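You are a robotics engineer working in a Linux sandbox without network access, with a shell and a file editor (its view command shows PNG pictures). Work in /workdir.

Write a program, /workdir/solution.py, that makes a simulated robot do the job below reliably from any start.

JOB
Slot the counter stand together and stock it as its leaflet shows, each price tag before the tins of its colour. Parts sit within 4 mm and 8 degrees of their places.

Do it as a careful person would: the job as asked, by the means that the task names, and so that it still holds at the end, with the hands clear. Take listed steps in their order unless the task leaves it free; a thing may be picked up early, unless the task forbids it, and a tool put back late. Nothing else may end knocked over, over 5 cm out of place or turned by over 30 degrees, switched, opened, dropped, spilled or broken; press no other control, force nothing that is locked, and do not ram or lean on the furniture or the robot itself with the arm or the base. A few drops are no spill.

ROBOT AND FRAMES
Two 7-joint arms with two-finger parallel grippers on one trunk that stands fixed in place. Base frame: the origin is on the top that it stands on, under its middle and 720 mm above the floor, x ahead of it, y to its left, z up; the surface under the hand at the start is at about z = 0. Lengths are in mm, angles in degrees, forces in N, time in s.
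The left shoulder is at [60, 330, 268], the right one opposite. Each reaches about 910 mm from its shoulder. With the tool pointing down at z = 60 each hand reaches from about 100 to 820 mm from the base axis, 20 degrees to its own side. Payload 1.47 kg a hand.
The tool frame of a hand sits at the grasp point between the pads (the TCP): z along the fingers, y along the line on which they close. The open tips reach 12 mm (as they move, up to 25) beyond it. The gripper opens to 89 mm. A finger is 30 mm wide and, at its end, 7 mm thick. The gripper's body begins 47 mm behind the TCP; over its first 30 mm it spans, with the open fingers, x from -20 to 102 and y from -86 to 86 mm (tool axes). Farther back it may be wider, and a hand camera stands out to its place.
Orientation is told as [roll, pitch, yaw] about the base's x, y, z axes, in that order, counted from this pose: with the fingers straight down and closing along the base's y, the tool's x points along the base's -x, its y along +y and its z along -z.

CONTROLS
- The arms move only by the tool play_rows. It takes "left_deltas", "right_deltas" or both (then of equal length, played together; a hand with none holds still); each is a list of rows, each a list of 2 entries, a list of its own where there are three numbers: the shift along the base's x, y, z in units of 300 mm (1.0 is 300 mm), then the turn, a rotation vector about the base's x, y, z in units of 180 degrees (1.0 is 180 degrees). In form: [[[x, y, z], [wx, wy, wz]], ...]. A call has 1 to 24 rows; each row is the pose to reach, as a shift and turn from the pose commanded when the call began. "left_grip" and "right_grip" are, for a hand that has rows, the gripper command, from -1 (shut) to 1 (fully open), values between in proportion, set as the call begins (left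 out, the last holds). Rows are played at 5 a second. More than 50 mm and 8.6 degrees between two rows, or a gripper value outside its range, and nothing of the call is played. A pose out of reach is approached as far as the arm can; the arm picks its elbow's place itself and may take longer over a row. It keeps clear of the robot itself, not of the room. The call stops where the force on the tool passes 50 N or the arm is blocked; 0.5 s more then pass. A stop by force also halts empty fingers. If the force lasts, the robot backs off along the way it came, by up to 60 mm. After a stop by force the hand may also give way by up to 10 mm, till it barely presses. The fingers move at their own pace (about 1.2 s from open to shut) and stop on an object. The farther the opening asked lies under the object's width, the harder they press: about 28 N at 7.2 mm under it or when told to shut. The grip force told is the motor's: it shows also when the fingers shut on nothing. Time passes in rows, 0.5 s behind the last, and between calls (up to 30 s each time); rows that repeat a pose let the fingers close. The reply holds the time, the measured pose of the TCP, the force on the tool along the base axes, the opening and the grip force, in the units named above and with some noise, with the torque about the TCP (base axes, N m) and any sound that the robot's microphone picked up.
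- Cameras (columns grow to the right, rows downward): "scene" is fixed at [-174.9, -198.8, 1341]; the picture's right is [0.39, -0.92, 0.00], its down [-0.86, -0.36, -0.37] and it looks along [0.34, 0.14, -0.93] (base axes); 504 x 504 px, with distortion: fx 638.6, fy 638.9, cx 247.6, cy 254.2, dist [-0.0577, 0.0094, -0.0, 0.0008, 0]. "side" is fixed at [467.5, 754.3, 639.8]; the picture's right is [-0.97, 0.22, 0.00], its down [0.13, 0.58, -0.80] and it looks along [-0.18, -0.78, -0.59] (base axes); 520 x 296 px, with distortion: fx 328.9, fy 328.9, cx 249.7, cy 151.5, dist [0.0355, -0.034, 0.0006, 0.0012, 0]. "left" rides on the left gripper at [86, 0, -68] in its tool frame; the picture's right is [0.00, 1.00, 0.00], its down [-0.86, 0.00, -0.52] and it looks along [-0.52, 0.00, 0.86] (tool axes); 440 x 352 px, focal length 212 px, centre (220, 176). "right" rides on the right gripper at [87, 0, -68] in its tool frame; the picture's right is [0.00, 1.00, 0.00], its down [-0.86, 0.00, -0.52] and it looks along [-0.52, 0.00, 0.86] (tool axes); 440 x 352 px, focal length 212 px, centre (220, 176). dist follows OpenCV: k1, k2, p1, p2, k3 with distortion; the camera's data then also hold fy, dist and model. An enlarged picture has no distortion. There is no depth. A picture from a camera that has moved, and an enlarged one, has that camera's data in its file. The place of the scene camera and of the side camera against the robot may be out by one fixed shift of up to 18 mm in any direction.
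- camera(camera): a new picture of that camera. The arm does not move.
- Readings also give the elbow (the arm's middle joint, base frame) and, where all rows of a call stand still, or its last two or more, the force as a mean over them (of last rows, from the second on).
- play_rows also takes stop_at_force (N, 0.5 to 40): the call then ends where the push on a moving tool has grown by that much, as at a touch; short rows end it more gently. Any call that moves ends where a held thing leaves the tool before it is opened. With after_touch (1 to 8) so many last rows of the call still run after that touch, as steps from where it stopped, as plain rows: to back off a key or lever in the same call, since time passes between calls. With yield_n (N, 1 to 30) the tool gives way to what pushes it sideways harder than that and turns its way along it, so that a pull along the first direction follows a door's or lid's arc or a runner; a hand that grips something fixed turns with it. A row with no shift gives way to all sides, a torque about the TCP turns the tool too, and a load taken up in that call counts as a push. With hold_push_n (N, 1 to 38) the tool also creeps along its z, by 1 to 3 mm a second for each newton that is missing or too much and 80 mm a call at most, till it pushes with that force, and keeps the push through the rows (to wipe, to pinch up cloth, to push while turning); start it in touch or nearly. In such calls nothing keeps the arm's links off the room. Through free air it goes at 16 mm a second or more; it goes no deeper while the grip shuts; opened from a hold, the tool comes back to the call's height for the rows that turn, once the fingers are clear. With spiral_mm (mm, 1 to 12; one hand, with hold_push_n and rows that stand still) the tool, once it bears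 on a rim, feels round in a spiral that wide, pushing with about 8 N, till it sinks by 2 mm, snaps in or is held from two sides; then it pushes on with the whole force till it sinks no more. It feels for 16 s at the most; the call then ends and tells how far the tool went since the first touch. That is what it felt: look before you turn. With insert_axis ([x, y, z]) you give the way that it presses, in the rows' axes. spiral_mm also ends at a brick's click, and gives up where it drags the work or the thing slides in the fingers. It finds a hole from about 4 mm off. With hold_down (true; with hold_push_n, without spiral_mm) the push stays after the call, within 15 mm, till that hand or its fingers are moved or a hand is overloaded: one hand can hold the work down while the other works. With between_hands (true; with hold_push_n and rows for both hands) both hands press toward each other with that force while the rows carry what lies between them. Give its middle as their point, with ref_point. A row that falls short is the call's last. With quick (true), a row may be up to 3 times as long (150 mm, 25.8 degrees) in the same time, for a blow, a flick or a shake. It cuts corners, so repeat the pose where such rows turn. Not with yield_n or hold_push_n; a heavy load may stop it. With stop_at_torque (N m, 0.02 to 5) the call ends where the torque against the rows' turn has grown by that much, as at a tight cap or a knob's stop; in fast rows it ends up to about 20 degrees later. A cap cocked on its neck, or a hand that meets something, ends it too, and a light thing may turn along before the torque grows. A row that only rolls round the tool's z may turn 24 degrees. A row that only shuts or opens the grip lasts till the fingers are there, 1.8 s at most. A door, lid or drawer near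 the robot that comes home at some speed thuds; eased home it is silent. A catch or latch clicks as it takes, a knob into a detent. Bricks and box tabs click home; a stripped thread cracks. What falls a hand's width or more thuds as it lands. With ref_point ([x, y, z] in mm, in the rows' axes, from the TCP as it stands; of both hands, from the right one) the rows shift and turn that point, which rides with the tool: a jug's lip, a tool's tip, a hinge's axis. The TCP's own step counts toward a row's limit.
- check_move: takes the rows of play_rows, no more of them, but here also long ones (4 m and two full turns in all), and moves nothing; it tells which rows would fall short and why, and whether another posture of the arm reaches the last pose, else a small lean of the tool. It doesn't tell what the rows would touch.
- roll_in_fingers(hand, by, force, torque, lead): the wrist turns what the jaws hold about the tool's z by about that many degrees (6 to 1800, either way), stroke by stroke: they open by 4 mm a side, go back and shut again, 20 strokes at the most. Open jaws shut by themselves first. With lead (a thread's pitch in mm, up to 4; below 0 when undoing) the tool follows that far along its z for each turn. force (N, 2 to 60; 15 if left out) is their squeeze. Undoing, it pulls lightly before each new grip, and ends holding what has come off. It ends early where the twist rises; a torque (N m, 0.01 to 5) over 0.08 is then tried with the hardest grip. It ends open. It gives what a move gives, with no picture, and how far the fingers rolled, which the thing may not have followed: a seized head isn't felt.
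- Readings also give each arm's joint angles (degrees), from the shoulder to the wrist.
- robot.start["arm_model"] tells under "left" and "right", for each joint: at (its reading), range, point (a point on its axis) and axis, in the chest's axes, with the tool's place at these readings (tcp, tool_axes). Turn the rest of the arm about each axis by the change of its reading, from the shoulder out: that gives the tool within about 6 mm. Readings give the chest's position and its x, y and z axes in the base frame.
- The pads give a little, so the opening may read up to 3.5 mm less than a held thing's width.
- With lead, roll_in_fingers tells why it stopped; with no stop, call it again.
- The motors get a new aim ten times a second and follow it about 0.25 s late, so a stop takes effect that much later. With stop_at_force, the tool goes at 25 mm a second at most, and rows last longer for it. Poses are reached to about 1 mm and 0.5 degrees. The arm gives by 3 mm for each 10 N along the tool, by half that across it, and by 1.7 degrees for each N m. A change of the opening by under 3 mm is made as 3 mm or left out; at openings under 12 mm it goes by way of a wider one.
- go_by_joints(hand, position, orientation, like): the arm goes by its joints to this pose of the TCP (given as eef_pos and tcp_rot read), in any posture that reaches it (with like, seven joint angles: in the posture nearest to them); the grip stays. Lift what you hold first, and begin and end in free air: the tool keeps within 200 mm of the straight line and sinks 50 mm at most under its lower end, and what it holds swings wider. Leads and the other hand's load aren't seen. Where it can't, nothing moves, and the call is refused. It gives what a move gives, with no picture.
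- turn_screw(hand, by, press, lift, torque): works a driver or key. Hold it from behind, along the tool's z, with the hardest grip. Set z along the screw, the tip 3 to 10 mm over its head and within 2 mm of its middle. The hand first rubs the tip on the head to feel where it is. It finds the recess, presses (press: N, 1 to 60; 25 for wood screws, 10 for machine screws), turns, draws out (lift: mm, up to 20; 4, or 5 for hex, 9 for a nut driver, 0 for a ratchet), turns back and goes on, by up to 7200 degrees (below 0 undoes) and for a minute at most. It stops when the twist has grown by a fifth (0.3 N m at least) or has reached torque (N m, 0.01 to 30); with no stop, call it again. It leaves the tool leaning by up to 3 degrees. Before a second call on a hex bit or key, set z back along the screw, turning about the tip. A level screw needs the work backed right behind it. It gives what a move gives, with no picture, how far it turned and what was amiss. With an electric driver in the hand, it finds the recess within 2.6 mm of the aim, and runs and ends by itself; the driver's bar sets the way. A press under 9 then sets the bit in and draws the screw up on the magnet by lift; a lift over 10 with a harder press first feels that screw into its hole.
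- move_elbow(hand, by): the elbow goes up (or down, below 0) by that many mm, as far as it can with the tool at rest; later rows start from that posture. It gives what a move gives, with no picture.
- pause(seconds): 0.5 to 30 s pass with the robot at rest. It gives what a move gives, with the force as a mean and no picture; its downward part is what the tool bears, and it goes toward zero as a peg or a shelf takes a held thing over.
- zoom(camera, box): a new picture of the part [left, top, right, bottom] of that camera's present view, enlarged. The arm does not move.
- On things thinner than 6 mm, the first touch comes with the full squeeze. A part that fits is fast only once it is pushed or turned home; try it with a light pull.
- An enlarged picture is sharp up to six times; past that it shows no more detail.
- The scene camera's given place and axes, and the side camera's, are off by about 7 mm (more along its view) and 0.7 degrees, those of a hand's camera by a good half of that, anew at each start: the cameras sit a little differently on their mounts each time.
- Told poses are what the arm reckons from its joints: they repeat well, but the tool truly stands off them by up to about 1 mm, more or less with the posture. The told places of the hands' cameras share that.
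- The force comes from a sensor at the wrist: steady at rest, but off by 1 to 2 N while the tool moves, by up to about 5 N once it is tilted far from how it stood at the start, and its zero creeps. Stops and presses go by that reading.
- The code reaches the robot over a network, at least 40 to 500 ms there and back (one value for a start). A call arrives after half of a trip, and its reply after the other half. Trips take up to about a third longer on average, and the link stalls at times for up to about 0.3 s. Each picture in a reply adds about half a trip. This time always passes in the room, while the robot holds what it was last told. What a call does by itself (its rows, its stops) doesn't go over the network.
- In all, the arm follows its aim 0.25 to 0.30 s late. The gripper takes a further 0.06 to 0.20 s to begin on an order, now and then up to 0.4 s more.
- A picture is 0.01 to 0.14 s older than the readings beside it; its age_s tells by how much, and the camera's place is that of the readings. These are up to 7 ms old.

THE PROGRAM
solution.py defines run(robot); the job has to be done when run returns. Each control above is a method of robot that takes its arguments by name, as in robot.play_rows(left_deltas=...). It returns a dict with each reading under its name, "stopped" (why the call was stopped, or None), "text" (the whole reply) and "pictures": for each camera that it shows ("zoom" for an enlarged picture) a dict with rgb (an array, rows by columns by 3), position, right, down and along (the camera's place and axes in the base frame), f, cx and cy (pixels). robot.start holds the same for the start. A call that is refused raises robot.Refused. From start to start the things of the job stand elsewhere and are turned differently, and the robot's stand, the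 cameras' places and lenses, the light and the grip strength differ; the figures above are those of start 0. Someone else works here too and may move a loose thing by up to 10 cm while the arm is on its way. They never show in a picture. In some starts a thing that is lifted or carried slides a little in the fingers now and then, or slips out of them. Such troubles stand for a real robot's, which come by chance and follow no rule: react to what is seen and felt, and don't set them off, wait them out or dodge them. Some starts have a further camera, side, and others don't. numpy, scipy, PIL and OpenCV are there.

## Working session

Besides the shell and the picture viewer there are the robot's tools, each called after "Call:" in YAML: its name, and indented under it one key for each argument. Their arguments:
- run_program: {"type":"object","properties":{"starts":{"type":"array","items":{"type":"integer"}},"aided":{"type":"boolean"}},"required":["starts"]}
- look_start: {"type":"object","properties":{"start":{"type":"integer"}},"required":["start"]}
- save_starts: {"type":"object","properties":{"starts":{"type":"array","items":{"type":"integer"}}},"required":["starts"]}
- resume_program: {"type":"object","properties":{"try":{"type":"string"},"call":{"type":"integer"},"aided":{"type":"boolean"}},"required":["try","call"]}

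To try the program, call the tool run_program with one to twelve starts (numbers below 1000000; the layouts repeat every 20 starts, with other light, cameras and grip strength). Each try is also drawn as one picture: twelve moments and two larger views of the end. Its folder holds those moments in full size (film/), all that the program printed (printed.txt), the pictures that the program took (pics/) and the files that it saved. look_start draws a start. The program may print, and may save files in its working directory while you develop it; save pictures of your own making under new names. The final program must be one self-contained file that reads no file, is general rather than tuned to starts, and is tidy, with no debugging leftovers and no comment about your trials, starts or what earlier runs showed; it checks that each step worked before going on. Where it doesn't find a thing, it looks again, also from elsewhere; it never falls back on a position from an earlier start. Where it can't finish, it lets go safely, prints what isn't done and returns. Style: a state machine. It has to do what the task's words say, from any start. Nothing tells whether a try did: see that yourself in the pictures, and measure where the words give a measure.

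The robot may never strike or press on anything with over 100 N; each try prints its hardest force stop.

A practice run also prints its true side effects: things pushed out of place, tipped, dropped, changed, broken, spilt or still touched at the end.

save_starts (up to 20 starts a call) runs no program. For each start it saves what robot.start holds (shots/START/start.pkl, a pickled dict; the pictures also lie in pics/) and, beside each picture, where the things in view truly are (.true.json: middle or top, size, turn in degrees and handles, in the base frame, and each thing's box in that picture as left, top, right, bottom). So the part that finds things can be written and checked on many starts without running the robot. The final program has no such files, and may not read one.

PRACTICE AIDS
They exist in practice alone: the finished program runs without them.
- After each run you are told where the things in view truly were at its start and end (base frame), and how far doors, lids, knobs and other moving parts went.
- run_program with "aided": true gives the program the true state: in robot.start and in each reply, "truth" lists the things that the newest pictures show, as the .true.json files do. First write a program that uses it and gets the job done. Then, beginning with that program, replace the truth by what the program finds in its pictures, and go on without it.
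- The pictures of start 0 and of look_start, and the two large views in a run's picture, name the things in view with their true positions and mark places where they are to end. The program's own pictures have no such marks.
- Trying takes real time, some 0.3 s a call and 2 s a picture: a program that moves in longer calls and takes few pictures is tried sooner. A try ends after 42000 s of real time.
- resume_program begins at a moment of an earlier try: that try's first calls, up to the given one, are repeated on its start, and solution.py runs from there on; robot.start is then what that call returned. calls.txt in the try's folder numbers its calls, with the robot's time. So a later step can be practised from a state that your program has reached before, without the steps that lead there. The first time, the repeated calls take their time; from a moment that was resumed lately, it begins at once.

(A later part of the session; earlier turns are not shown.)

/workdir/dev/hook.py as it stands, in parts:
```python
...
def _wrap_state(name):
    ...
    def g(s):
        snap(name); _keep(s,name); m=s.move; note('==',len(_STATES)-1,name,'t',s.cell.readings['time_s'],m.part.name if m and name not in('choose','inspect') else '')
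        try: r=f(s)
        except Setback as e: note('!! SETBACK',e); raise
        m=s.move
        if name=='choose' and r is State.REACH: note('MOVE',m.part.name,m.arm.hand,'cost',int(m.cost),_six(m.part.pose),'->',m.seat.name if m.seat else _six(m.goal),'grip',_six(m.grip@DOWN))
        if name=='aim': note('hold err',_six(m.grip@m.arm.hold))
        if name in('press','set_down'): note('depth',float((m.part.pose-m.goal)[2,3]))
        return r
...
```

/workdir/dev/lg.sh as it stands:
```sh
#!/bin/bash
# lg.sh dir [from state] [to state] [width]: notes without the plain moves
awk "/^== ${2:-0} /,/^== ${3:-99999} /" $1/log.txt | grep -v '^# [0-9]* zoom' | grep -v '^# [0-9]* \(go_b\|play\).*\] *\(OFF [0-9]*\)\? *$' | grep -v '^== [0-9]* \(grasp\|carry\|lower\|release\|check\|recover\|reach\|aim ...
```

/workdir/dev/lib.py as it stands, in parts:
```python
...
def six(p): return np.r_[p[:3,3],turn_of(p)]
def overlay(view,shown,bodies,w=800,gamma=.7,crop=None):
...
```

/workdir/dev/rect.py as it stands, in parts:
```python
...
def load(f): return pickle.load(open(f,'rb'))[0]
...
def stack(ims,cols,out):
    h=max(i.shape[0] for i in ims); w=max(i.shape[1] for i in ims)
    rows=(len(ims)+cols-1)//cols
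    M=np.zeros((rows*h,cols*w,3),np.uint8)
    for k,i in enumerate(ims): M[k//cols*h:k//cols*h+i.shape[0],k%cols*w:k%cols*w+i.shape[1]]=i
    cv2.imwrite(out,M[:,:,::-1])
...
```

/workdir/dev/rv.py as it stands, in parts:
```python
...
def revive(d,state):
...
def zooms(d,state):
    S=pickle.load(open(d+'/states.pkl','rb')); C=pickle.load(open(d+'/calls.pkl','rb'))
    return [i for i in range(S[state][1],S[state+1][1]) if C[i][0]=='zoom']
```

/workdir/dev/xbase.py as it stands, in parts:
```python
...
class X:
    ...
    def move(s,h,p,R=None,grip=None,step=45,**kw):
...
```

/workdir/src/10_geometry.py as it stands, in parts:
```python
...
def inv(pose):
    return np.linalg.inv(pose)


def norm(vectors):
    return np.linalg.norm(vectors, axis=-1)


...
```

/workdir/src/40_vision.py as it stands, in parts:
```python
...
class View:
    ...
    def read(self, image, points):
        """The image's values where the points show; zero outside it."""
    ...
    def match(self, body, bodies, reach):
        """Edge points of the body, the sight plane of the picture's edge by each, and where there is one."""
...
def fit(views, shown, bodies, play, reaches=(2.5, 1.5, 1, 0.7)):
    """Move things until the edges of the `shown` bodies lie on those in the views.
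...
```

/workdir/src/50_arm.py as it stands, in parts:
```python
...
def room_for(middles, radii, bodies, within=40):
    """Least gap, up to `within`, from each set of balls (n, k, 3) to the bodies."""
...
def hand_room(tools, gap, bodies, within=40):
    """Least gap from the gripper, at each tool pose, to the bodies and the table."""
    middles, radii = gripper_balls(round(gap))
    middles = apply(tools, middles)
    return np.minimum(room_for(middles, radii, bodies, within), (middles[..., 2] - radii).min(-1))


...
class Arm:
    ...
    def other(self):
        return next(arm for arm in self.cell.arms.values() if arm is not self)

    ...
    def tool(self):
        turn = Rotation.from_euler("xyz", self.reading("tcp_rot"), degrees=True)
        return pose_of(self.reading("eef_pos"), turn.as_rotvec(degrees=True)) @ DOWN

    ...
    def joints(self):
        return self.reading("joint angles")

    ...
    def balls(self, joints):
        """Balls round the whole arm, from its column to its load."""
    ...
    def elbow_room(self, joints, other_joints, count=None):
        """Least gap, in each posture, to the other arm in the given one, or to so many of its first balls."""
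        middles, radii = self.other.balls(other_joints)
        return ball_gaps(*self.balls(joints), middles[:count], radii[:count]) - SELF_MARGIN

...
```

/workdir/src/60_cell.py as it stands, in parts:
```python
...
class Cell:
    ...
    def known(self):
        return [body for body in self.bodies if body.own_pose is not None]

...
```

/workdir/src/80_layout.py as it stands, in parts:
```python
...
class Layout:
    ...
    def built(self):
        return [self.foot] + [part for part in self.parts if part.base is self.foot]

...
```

View /workdir/my/m.png

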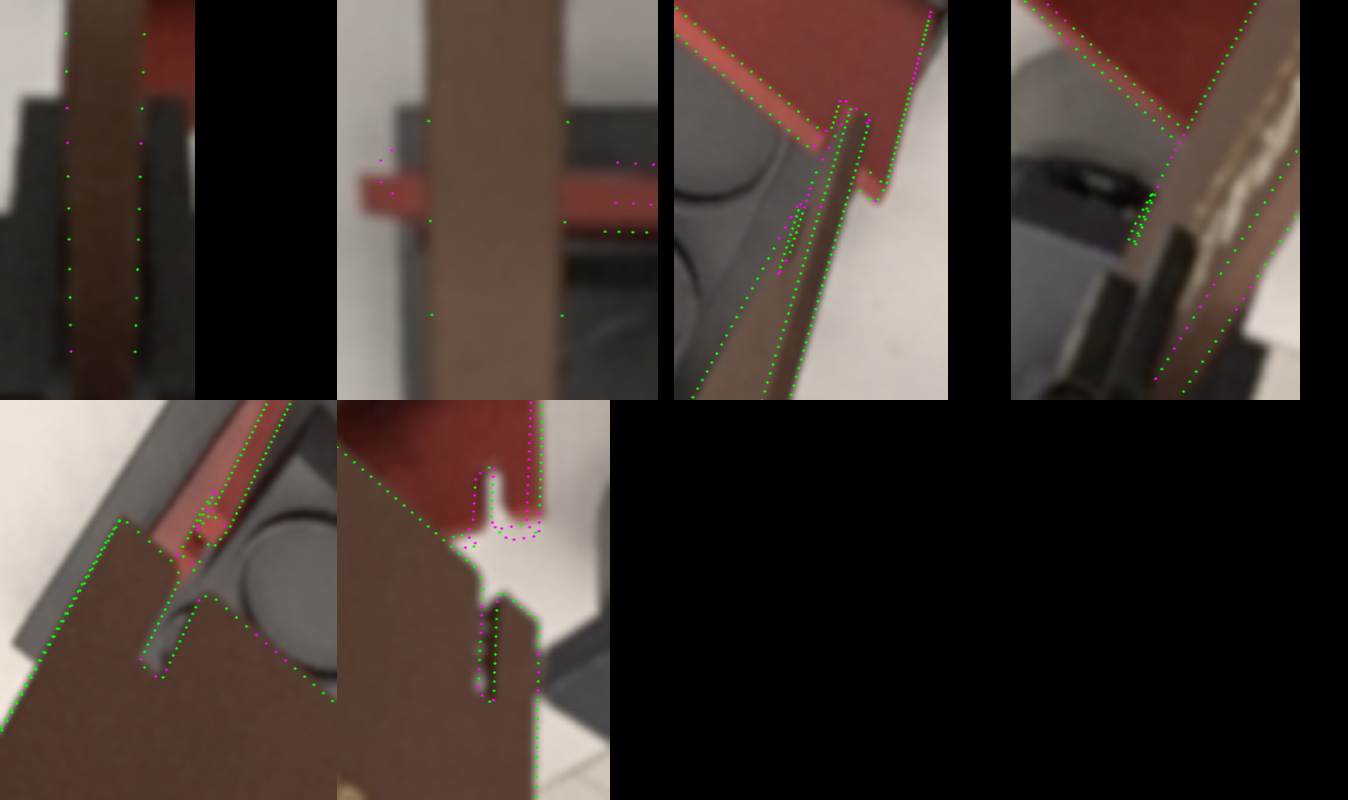

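```bash
cd /workdir && cat > /tmp/t10.py <<'E'
exec(open('/workdir/dev/rv.py').read())
d='runs/036_start41'; C=pickle.load(open(d+'/calls.pkl','rb'))
for k in (165,166): print(np.array(C[k][1]['left_deltas'][-1])*[[300],[180]],len(C[k][1]['left_deltas'])); print([l for l in C[k][2]['text'].split('\n') if not l.startswith(('right_e','right_t','right_f','right_g','chest'))])
job,cell,lay,V=revive(d,26); a=cell.arms['left']; j=a.joints[None]
print('other',a.elbow_room(j,a.other.joints),'pole',room_for(*a.balls(j),cell.bodies[:1]),hand_room(a.tool[None],5,cell.bodies[:1]))
# lateral drift in all presses
for d in sorted(glob.glob('runs/03[36]_*')):
    L=open(d+'/log.txt').read().split('\n'); o=[]; last=None; st=''
    for l in L:
        if l.startswith('=='): st=l.split()[2]; n=l.split()[1]
        m=re.match(r'# \d+ play . t \S+ \[([^]]*)\]',l)
        if m:
            p=np.array(m[1].split(),float)
            if st=='press' and norm((p-last)[:2])>1.8: o.append((n,p.round().astype(int).tolist(),(p-last)[:2].round(1).tolist()))
            last=p
    print(d,o)
E
python3 /tmp/t10.py
```

```text
[[ -0.02  -0.01 -10.  ]
 [ -0.     0.    -0.  ]] 5
['time_s: 289.5', 'left_eef_pos: [141.0, -11.7, 117.6]', 'left_tcp_rot: [-0.1, -0.1, 82.2]', 'left_ft_force: [-0.8, -0.9, 1.9]', 'left_ft_torque: [0.12, -0.03, 0.01]', 'left_finger_gap: 4.8', 'left_gripper_force: 22.7', 'left_joint angles: [73.8, -12.6, 3.0, 150.3, 0.8, 42.4, -21.8]', 'left_elbow: [54.1, 342.0, 565.1]', 'right_joint angles: [5.9, -40.3, -0.5, 157.1, 50.1, 84.4, -51.3]', "left joints allow a turn about the tool's z of: [160.0, -240.0]"]
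[[ -0.01  -0.   -19.75]
 [ -0.     0.    -0.  ]] 10
['time_s: 292.1', 'left_eef_pos: [140.8, -15.1, 109.3]', 'left_tcp_rot: [0.0, 0.8, 82.2]', 'left_ft_force: [-0.5, 0.3, 1.2]', 'left_ft_torque: [-0.05, 0.04, 0.02]', 'left_finger_gap: 4.8', 'left_gripper_force: 22.8', 'left_joint angles: [73.6, -11.3, 3.2, 150.9, 1.4, 39.7, -22.2]', 'left_elbow: [55.9, 335.0, 566.0]', 'right_joint angles: [5.9, -40.3, -0.6, 157.1, 50.1, 84.4, -51.3]', "left joints allow a turn about the tool's z of: [160.0, -240.0]", "stopped in row 10 (left hand): the force on the tool changed by as much as was asked; the commanded pose now lies on the row's line, as far along as the tool got"]
other [48.6] pole [7.04] [14.66]
runs/033_start47 []
runs/033_start51 []
runs/033_start54 []
runs/036_start41 [('25', [141, -15, 109], [-0.2, -3.4]), ('61', [242, -35, 250], [1.0, 2.2]), ('61', [242, -32, 248], [0.1, 3.3]), ('65', [242, -35, 249], [0.8, 2.1]), ('65', [243, -32, 248], [1.0, 3.0]), ('69', [243, -33, 248], [0.0, 2.9]), ('69', [243, -31, 244], [0.8, 2.0]), ('73', [244, -37, 243], [3.1, 2.1]), ('73', [245, -34, 242], [0.9, 3.5]), ('77', [245, -34, 240], [3.3, 0.4]), ('87', [245, -36, 221], [2.5, 0.2]), ('91', [245, -35, 216], [3.7, 0.4]), ('91', [247, -34, 212], [2.5, 1.8]), ('95', [243, -33, 213], [4.0, 1.1]), ('95', [246, -32, 210], [2.2, 1.2]), ('99', [243, -35, 212], [2.0, 0.3])]
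runs/036_start45 []
runs/036_start51 []
```

```bash
cd /workdir && cat > /tmp/t11.py <<'E'
exec(open('/workdir/dev/rv.py').read())
d='runs/036_start41'; ims=[]
for st in (23,27):
    job,cell,lay,V=revive(d,st+1); ks=zooms(d,st)[(st==23):]; p=job.move.part; print(six(lay.foot.pose),six(inv(lay.foot.pose)@p.pose),[V[k].camera.name for k in ks])
    ims+=[overlay(V[k],[lay.foot,p],cell.known(),620) for k in ks]
stack(ims,2,'my/m.png')
E
python3 /tmp/t11.py
```

```text
[252.33  29.18  -0.2    0.05  -0.09 172.14] [104.38  -0.78  93.41   0.07  -0.05  90.02] ['left', 'right']
[252.25  29.19  -0.28   0.06  -0.16 172.27] [104.2    2.67  69.53  -0.35  -0.51  89.73] ['left', 'right']
```

View /workdir/my/m.png

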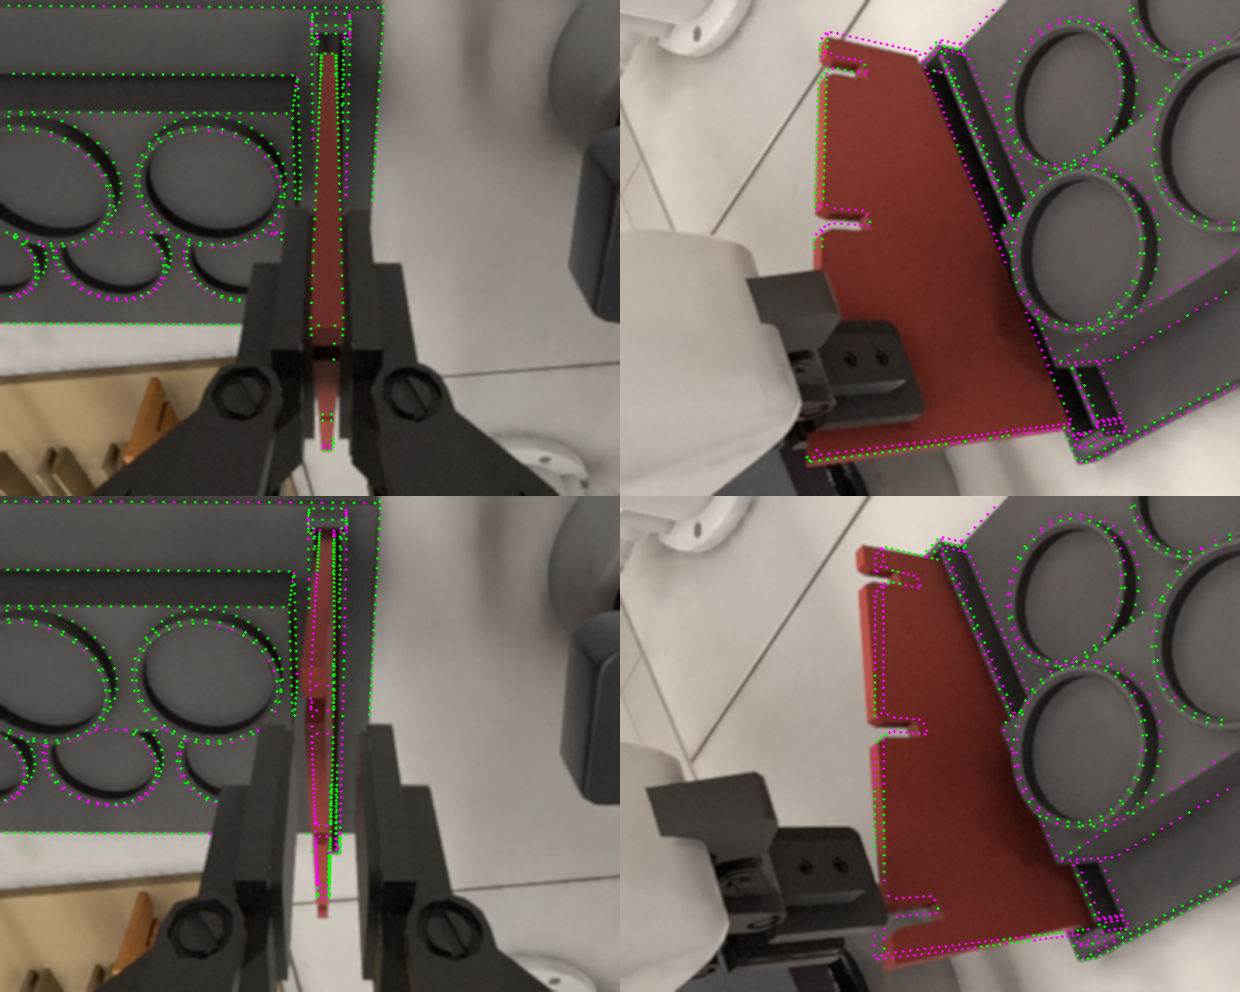

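```bash
cd /workdir && dev/lg.sh runs/036_start41 53 181 100 | grep 'MOVE\|hold\|sits\|confirm\|study' | paste -sd'|' | sed 's/hold err/h/g; s/|MOVE/\nMOVE/g'; grep 'search front' runs/036_start41/log.txt; cat > /tmp/t12.py <<'E'
exec(open('/workdir/dev/rv.py').read())
d='runs/036_start41'; ims=[]
for st in (63,119):
    job,cell,lay,V=revive(d,st+1); ks=zooms(d,st)[(st==119):]; p=job.move.part; views=[V[k] for k in ks]
    frames={v.station:3*lay.STATION_PLAY for v in views if v.station is not views[0].station}; fit(views,[lay.foot],cell.known(),frames,(4,2.5,1.5))
    print(six(inv(lay.foot.pose)@p.pose),[V[k].camera.name for k in ks])
    ims+=[overlay(V[k],lay.built()[1:3]+[p],cell.known(),520) for k in ks]
stack(ims,3,'my/m.png')
E
python3 /tmp/t12.py
```

```text
MOVE header right cost 32 [243.5 -27.8 187.4 -0.5 0 169.9] -> header grip [0 0 64.6 0 0 0]| confirm header 0.51 [2.5 5.3 0.2 -1.4 0.6 -0.7] [76 81 40]|h [-2.8 1.3 -10.4 0.1 0 0.5]|h [-4 0 -30.3 -0.4 0.3 -0]|h [-3.9 0.9 -29.7 0.2 0.4 0.1]|h [-4.4 1.1 -27.7 0.5 0.5 0.1]|h [-3.1 -0.1 -25.4 -0.5 0.1 -0.1]|h [-0.4 0.9 -24.7 0.3 -1.4 0.3]|sits header False [-5.5 -4.8 13.1 -0.5 0.1 -1]
MOVE header right cost 28 [249.5 -33.5 149.6 -0.5 0.1 170.9] -> header grip [0 0 71.6 0 0 -180]| confirm header 0.53 [1.7 0.8 0 0.7 -0.4 -0.1] [98 56 25]|h [1.5 1.1 3.4 1 -2.3 -0.2]|h [2.9 -0.2 7.3 0.4 -4.9 -0.2]|h [6.6 0.8 8.8 0.4 -8.4 -0.2]|h [8 0.7 11.1 0.5 -11.6 -0.1]|h [5.8 0.7 19.2 0.6 -15.6 -0.3]|sits header True [-0.5 0.2 0.8 0.2 0.3 -0.2]
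MOVE middle right cost 35 [270.9 290 30.7 -0.1 0 -90] -> middle grip [0 0 25.6 0 0 0]| confirm middle 0.59 [0.1 -0.8 0.3 -0.4 0 -0.2] [97 65 40]|h [-0.3 0.3 -0.4 0.2 -0.1 -0.2]|sits middle True [-1.8 -0.3 0.2 0.1 -0.4 -0]
MOVE front right cost 50 [226.8 266.8 27 0 0 -89.9] -> front grip [0 0 28.1 0 0 0]| confirm front 0.56 [-2.3 -0.6 0.1 0.5 0.1 -0.3] [87 69 40]|h [1.2 0.3 2.2 0.1 -0.1 -0.1]|h [-0.5 0.4 3.3 0.2 -0.3 -0.2]|h [-0.5 0.3 3.4 0.3 -0.6 -0.2]|h [-0.2 0.4 3.7 0.3 -1 -0]|h [0.3 0.4 4.7 0.4 -2 -0.1]|h [0.4 0.4 4.4 0.4 -2.2 -0.1]|sits front False [-0.3 -0.5 19.3 -0.6 -0.3 -0]
MOVE front left cost 32 [259.9 94.4 66.6 -0.8 0.2 172.3] -> front grip [0 0 7.1 0 0 -180]| confirm front 0.51 [1.3 0 0.4 1.1 0.2 0] [97 50 52]|h [-1.5 0.1 -0.8 -0.4 -0.1 0]|h [-1.8 0.3 -1.6 -0.4 0.1 0]|h [-2.1 0.2 -0.3 -0.4 -0.5 0.1]|h [-25.8 0.1 -0.9 -0.7 -0.2 0.1]|h [-22.1 0.4 -2.6 -0.8 -0.1 0.1]|h [-22.5 -0.1 3.6 -1 0.4 0.3]|sits front False [-3.5 -0.5 17.7 0.1 0.1 0]
MOVE front left cost 32 [260.1 93 65.6 -0.2 -0.2 172.9] -> front grip [0 0 7.1 0 0 0]| confirm front 0.49 [-0.7 -0.3 0.2 1.3 -0.1 0.1] [98 45 52]|h [3.5 -0.6 -0.7 -0.3 -0.3 -0]|h [2.9 -1 -1 -0.5 0.3 -0]|sits front True [-1.3 0.2 -0.4 0.2 0.1 0.1]
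search front board 8 merit 0.60 [226.6 266.1  26.9   0.2  -0.1 -90. ] [78.7 68.1 97.2] cpu 3.14
[ -0.4   58.02 159.65  -1.44   0.51   0.25] ['right', 'left']
[  1.65 -65.81  97.73   0.14  -0.29   0.03] ['right', 'left']
```

View /workdir/my/m.png

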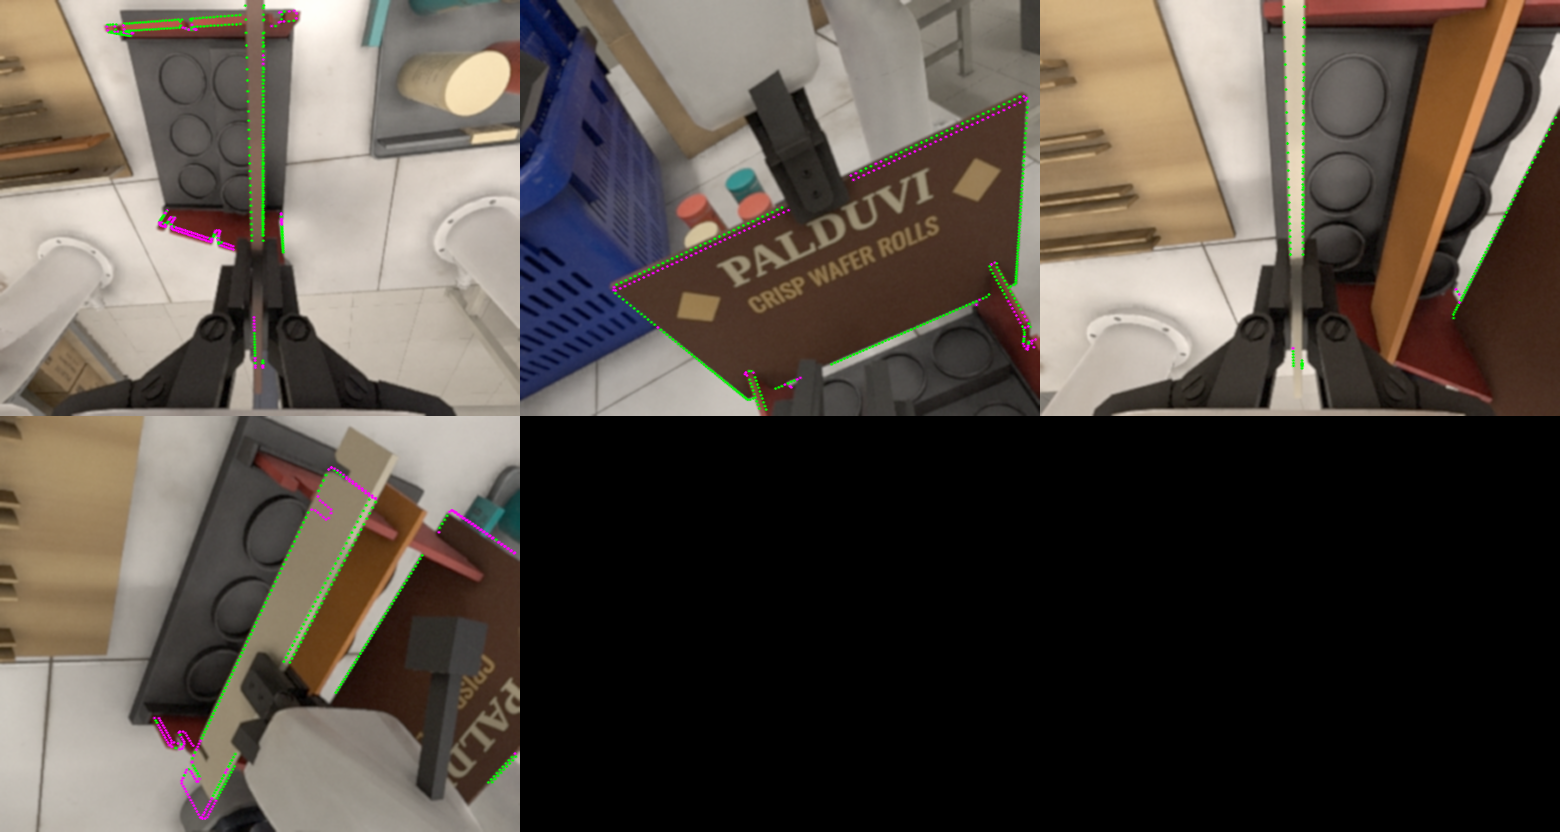

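```bash
cd /workdir && wc -l src/* && cat src/10_geometry.py src/20_models.py
```

```text
   225 src/10_geometry.py
   174 src/20_models.py
   141 src/30_kinematics.py
   354 src/40_vision.py
   294 src/50_arm.py
   116 src/60_cell.py
    55 src/65_seats.py
   174 src/70_grips.py
   454 src/80_layout.py
   123 src/85_planner.py
   359 src/90_job.py
  2469 total
"""Slot the counter stand together and stock it as its leaflet shows.

The program keeps a 3-D model of the table top, which it fits to the edges and
colours in its pictures, and plans every grip and arm move against that model.
A state machine (class Job, at the end) takes the parts in the leaflet's order.
Lengths are in mm, angles in degrees, forces in N; poses are 4 x 4 matrices.
"""
import itertools
from contextlib import suppress
from dataclasses import dataclass, replace
from enum import Enum
from functools import cached_property, lru_cache

import cv2
import numpy as np
from scipy.optimize import least_squares
from scipy.sparse.csgraph import dijkstra
from scipy.spatial import ConvexHull
from scipy.spatial.transform import Rotation

# ---------------------------------------------------------------- geometry

X, Y, Z = np.eye(3)
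CHANCE = np.random.default_rng(0)


def pose_of(shift=(0, 0, 0), turn=(0, 0, 0)):
    """Pose(s) from shift(s) and rotation vector(s)."""
    shift, turn = np.broadcast_arrays(np.asarray(shift, float), np.asarray(turn, float))
    pose = np.zeros(shift.shape[:-1] + (4, 4))
    axes = Rotation.from_rotvec(turn.reshape(-1, 3).copy(), degrees=True).as_matrix()
    pose[..., :3, :3] = axes.reshape(shift.shape[:-1] + (3, 3))
    pose[..., :3, 3] = shift
    pose[..., 3, 3] = 1
    return pose


def yaws(*values):
    return pose_of(turn=np.outer(np.concatenate(values), Z))


def frame(origin, y_axis, z_axis):
    """Pose with the given z axis, and its y axis as near as can be to the given one."""
    z_axis = unit(z_axis)
    x_axis = unit(np.cross(y_axis, z_axis))
    pose = np.eye(4)
    pose[:3] = np.column_stack([x_axis, np.cross(z_axis, x_axis), z_axis, origin])
    return pose


def turn_of(pose):
    return Rotation.from_matrix(pose[..., :3, :3]).as_rotvec(degrees=True)


def heading(pose):
    return np.degrees(np.arctan2(pose[1, 0], pose[0, 0]))


def moved(pose, shift):
    """The pose shifted along the base's axes."""
    return pose_of(shift) @ pose


def apart(first, second):
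    """Distance and angle between two poses."""
    step = inv(first) @ second
    return norm(step[..., :3, 3]), norm(turn_of(step))


def apply(pose, points):
    """Points carried by one pose, or by each of many."""
    return np.asarray(points) @ np.swapaxes(pose[..., :3, :3], -1, -2) + (
        pose[:3, 3] if pose.ndim == 2 else pose[..., None, :3, 3])


def inv(pose):
    return np.linalg.inv(pose)


def norm(vectors):
    return np.linalg.norm(vectors, axis=-1)


def unit(vectors):
    return np.asarray(vectors) / np.maximum(norm(vectors), 1e-9)[..., None]


def angle(first, second):
    return np.degrees(np.arccos(np.clip(np.sum(unit(first) * unit(second), -1), -1, 1)))


def grid(*values):
    """All combinations of the values, one to a row."""
    return np.stack(np.meshgrid(*values, indexing="ij"), -1).reshape(-1, len(values)).astype(float)


def span(reach, step):
    """Values from -reach to reach, with 0 among them."""
    count = int(np.ceil(reach / step))
    return np.linspace(-reach, reach, 2 * count + 1)


class Solid:
    """A convex piece of a shape, given by its corners."""

    def __init__(self, corners):
        self.corners = np.asarray(corners, float)
        self.planes = np.unique(ConvexHull(self.corners).equations.round(5) + 0.0, axis=0)

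    def heights(self, points):
        return points @ self.planes[:, :3].T + self.planes[:, 3]

    def distance(self, points):
        over = self.heights(points)
        return norm(np.maximum(over, 0)) + np.minimum(over.max(-1), 0)

    def lines(self):
        on = np.abs(self.heights(self.corners)) < 0.02
        return [self.corners[[i, j]] for i, j in itertools.combinations(range(len(on)), 2)
                if (on[i] & on[j]).sum() >= 2]

    def hides(self, eye, points, grown):
        """Whether the solid, grown by so much, lies between the eye and each point."""
        start, end = self.heights(eye) - grown, self.heights(points) - grown
        with np.errstate(divide="ignore", invalid="ignore"):
            crossing = start / (start - end)
        enter = np.where(start > 0, crossing, 0).max(-1)
        leave = np.where(end > 0, crossing, 1).min(-1)
        return (enter < leave) & ~((start > 0) & (end > 0)).any(-1)

    def skin(self, step):
        """Points spread over the faces."""
        points = []
        for plane, height in zip(self.planes, self.heights(self.corners).T):
            ring = self.corners[np.abs(height) < 0.02]
            side = ring[1:][np.argmin(norm(ring[1:] - ring[0]))] - ring[0]
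            face = frame(ring[0], side, plane[:3])
            flat = apply(inv(face), ring)
            low, size = flat.min(0), np.ptp(flat, axis=0)
            counts = np.maximum(np.round(size / step), 1)
            spots = apply(face, low + size * (grid(*map(np.arange, counts)) + 0.5) / counts)
            points.append(spots[self.heights(spots).max(-1) < 0.05])
        return np.vstack(points)


class Drum(Solid):
    """An upright cylinder."""

    def __init__(self, radius, low, high, x=0, y=0):
        super().__init__(np.vstack([circle(x, y, z, radius, 20)[:-1] for z in (low, high)]))
        self.middle, self.half = np.array([x, y, (low + high) / 2]), [radius, (high - low) / 2]

    def distance(self, points):
        points = points - self.middle
        over = np.stack([norm(points[..., :2]), np.abs(points[..., 2])], -1) - self.half
        return norm(np.maximum(over, 0)) + np.minimum(over.max(-1), 0)


def box(xs, ys, zs):
    return Solid(grid(xs, ys, zs))


def slab(outline, ys):
    """A convex outline in x and z, drawn out along y."""
    return Solid([(x, y, z) for x, z in outline for y in ys])


def circle(x, y, z, radius, count=36):
    turns = np.linspace(0, 2 * np.pi, count + 1)
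    return np.column_stack([x + radius * np.cos(turns), y + radius * np.sin(turns), turns * 0 + z])


def dotted(lines, step):
    """Points along polylines, and the lines' directions there."""
    points, ways = [np.zeros((0, 3))], [np.zeros((0, 3))]
    for line in lines:
        line = np.asarray(line, float)
        for start, end in zip(line[:-1], line[1:]):
            count = int(norm(end - start) / step + 0.6)
            points.append(start + np.outer((np.arange(count) + 0.5) / max(count, 1), end - start))
            ways.append(np.tile(unit(end - start), (count, 1)))
    return np.vstack(points), np.vstack(ways)


class Shape:
    """Solids (for sight lines and clearance) and the edges that show in a picture."""

    def __init__(self, solids, lines=(), step=4.0):
        self.solids, self.step = solids, step
        self.dots, self.ways = dotted(lines, step)
        self.corners = np.vstack([solid.corners for solid in solids])
        self.low, self.high = self.corners.min(0), self.corners.max(0)

    def edges(self, eye):
        return self.dots, self.ways

    @cached_property
    def skin(self):
        return np.vstack([solid.skin(2.5 * self.step) for solid in self.solids])

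    @cached_property
    def feelers(self):
        """Points that stand for the shape when its clearance is reckoned."""
        lines = [line for solid in self.solids for line in solid.lines()]
        return np.vstack([self.corners, dotted(lines, 2 * self.step)[0], self.skin])

    def distance(self, points, within):
        """Distance of each point from the shape; only a lower bound beyond `within`."""
        distance = np.maximum(self.low - points, points - self.high).max(-1)
        near = distance < within
        if near.any():
            distance[near] = np.min([solid.distance(points[near]) for solid in self.solids], 0)
        return distance

    def hides(self, eye, points, grown):
        hidden = np.zeros(len(points), bool)
        rays = unit(points - eye)
        miss = norm(np.cross((self.low + self.high) / 2 - eye, rays))
        near = miss < norm(self.high - self.low) / 2 + grown + 1
        if near.any():
            hidden[near] = np.any([solid.hides(eye, points[near], grown)
                                   for solid in self.solids], 0)
        return hidden


# --------------------------------------------------------- shapes of things
# Loose parts have their origin in their middle, the other things under it.
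# x runs along a thing, y from its front to its back, z upward.

FLAVOURS = ("strawberry", "pandan", "vanilla")
PLATE_TOP, STEP_TOP, GROOVE_TOP, RING_HEIGHT = 12.0, 45.0, 26.0, 8.0
GROOVE_X, RING_X, RING_Y = 105.0, 62.0, 33.0
TIN_RADIUS, TIN_HEIGHT, TIN_BAND = 22.5, 95.0, 3.9  # its bottom and a band round that are bare metal
TAG_HALF, TAG_BRIDGE = np.array([22.0, 5.0, 13.5]), 5.0
RACK_TOP, RACK_PITCH, TRAY_TOP, RAIL_Y, RAIL_TOP = 8.0, 44.0, 4.0, -75.0, 34.0
SLOT_HALF, MOUTH_HALF, MOUTH_DEPTH = 2.9, 4.9, 3.5
SIDE_SLOTS = {"front": (-66, -23.5), "middle": (0, 3.5), "header": (66, 29)}  # x, z of the floor
SHEET = pose_of(2 * Z, 60 * X)
PLAN_VIEW, PLAN_SCALE = SHEET @ pose_of((100, 47, 0)), 0.392  # the leaflet's picture "from above"
CROSS_BOARDS = {"front": (40, 18), "middle": (47, 22), "header": (155, 38)}  # height, slot depth


def drawn_out(outline, half):
    """The edges of an outline in x and z that is drawn out along y."""
    closed = outline + outline[:1]
    return ([[(x, y, z) for x, z in closed] for y in (-half, half)]
            + [[(x, -half, z), (x, half, z)] for x, z in outline])


def slot(x, floor, rim):
    """The outline of a slot with a chamfered mouth; rim(x) is the board's edge."""
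    inward = MOUTH_DEPTH * np.sign(floor - rim(x))
    left, right = ([(x + side * MOUTH_HALF, rim(x + side * MOUTH_HALF)),
                    (x + side * SLOT_HALF, rim(x + side * SLOT_HALF) + inward),
                    (x + side * SLOT_HALF, floor)] for side in (-1, 1))
    return left + right[::-1]


def side_rim(x):
    return 23 + 0.425 * x


def side_board():
    outline = [(80, side_rim(80)), (80, -57), (-80, -57), (-80, side_rim(-80))]
    slots = [point for x, floor in SIDE_SLOTS.values() for point in slot(x, floor, side_rim)]
    return Shape([slab(outline, (-2.5, 2.5))], drawn_out(outline + slots, 2.5), step=3)


def cross_board(height, depth):
    half = height / 2
    outline = [(125, -half), (125, half), (-125, half), (-125, -half)]
    slots = [point for x in (-GROOVE_X, GROOVE_X) for point in slot(x, depth - half, lambda _: -half)]
    return Shape([slab(outline, (-2.5, 2.5))], drawn_out(outline + slots, 2.5), step=3)


def tag_shape():
    length, width, height = TAG_HALF
    outline = [(width, height), (-width, height)] + slot(0, height - TAG_BRIDGE, lambda _: -height)
    lines = [np.array(line)[:, [1, 0, 2]] for line in drawn_out(outline, length)]
    solids = [box((-length, length), (-width, width), (height - TAG_BRIDGE, height))]
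    solids += [box((-length, length), (side * SLOT_HALF, side * width), (-height, height))
               for side in (-1, 1)]
    return Shape(solids, lines, step=1.6)


class TinShape(Shape):
    def __init__(self):
        half = TIN_HEIGHT / 2
        super().__init__([Drum(TIN_RADIUS, -half, half)],
                         [circle(0, 0, z, TIN_RADIUS, 48) for z in (-half, TIN_BAND - half, half)], step=3)
        self.skin = self.skin[self.skin[:, 2] > TIN_BAND - half]

    def edges(self, eye):
        """Its rims, and the two lines where its wall turns away from the eye."""
        spread = np.arccos(min(TIN_RADIUS / max(norm(eye[:2]), 1e-6), 1))
        turns = np.arctan2(eye[1], eye[0]) + np.array([-spread, spread] if spread > 0.3 else [])
        dots, ways = dotted([[(TIN_RADIUS * np.cos(turn), TIN_RADIUS * np.sin(turn), z)
                              for z in (self.low[2], self.high[2])] for turn in turns], 4)
        return np.vstack([self.dots, dots]), np.vstack([self.ways, ways])


def foot_shape():
    blocks = [box((-124.8, 124.8), (-87.8, 87.8), (0.7, PLATE_TOP - 0.7)),
              box((-91.8, 91.8), (6.7, 60.6), (PLATE_TOP, STEP_TOP))]
    for x in (-GROOVE_X, GROOVE_X):
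        for side in (-1, 1):
            blocks += [box((x + side * 4.9, x + side * 6.9), (-80.8, 80.8), (PLATE_TOP, GROOVE_TOP)),
                       box((x - 6.9, x + 6.9), (side * 82.8, side * 85.8), (PLATE_TOP, GROOVE_TOP))]
    lines = [line for block in blocks for line in block.lines()]
    rings = []
    for x in (-RING_X, 0, RING_X):
        for y, floor in ((-RING_Y, PLATE_TOP), (RING_Y, STEP_TOP)):
            rings.append(Drum(26.7, floor, floor + RING_HEIGHT, x, y))
            lines += [circle(x, y, floor + RING_HEIGHT, 26.7), circle(x, y, floor + RING_HEIGHT, 25.3),
                      circle(x, y, floor, 26.7)]
    return Shape(blocks + rings, lines)


def rack_shape():
    plate = box((-128, 128), (-105, 105), (0, RACK_TOP))
    holders = [box((-60, 60), (row * RACK_PITCH - 7, row * RACK_PITCH + 7), (RACK_TOP, 26))
               for row in range(-2, 3)]
    return Shape([plate] + holders, plate.lines(), step=5)


def tray_shape():
    rail = box((-114, 114), (RAIL_Y - 2.5, RAIL_Y + 2.5), (TRAY_TOP, RAIL_TOP))
    solids, lines = [box((-119, 119), (-99, 99), (0, TRAY_TOP)), rail], rail.lines()
    for side in (-1, 1):
        solids += [box((side * 115, side * 120), (-100, 100), (2, 10)),
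                   box((-120, 120), (side * 95, side * 100), (2, 10))]
        for z in (2, 9):
            lines += [[(side * 120, -85, z), (side * 120, 85, z)],
                      [(-105, side * 100, z), (105, side * 100, z)]]
    return Shape(solids, lines, step=5)


def leaflet_shape():
    """A sloping sheet with ruled panels, from the middle of its lower edge."""
    lines = [apply(SHEET, [(-210, y, 0), (210, y, 0)]) for y in (94, 182, 270, 304)]
    lines += [apply(SHEET, [(x, 94, 0), (x, 270, 0)]) for x in (-200, -100, 0, 100, 200)]
    lines += [apply(PLAN_VIEW, PLAN_SCALE * grid((-125, 125), (-88, 88), [0])[[0, 1, 3, 2, 0]])]
    corners = np.vstack([apply(SHEET, grid((-210, 210), (0, 304), [0])), grid((-210, 210), [193], [0])])
    return Shape([Solid(corners)], lines, step=6)


FOOT, RACK, TRAY = foot_shape(), rack_shape(), tray_shape()
SIDE, TAG, TIN = side_board(), tag_shape(), TinShape()
CROSS = {name: cross_board(*size) for name, size in CROSS_BOARDS.items()}
LEAFLET, FOOT_BOX = leaflet_shape(), grid(*zip(FOOT.low, FOOT.high))
# Two stacked crates, from under their corner that is nearest to the stand, with the lower one's edges.
CRATES = Shape([box((-8, 600), (-8, 400), (0, 500))],
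               [[(80, 42, 0), (330, 42, 0)], [(52, 70, 0), (52, 300, 0)],
                [(30, 0, 236), (300, 0, 236)], [(0, 30, 236), (0, 300, 236)]], step=20)
CARTON = Shape([box((425, 800), (-380, 0), (0, 460))])  # it stands beside the crates, in their frame
POLE = Shape([box((-95, 72), (-26, 26), (0, 145)), Drum(48, 0, 60),
              slab([(-65, 145), (-5, 145), (-115, 700), (-175, 700)], (-22, 22))])
HEAD = Shape([box((-200, 90), (-90, 90), (700, 1000))])
# Where low things and tall things may stand, as long as they haven't been seen.
LOW_ZONE = Shape([box((90, 900), (-900, 900), (0, 170))])
TALL_ZONE = Shape([box((390, 900), (-900, 900), (0, 280)), box((380, 900), (-900, -120), (0, 490)),
                   box((40, 900), (-900, -600), (0, 450))])


class Body:
    """A thing in the model; once built into the stand, it goes with its `base`, the foot."""

    def __init__(self, name, shape, colour=None, pose=None):
        self.name, self.shape, self.colour = name, shape, colour
        self.base, self.own_pose = None, pose

    @property
    def pose(self):
        return self.own_pose if self.base is None else self.base.pose @ self.own_pose

    @pose.setter
    def pose(self, pose):
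        self.own_pose = pose if self.base is None else inv(self.base.pose) @ pose

    def rest_on(self, base):
        pose, self.base = self.pose, base
        self.pose = pose

    @property
    def place(self):
        return self.pose[:3, 3]

    @property
    def corners(self):
        return apply(self.pose, self.shape.corners)

    def distance(self, points, within=60):
        return self.shape.distance(apply(inv(self.pose), points), within)

    def hides(self, eye, points, grown):
        back = inv(self.pose)
        return self.shape.hides(apply(back, eye), apply(back, points), grown)
```

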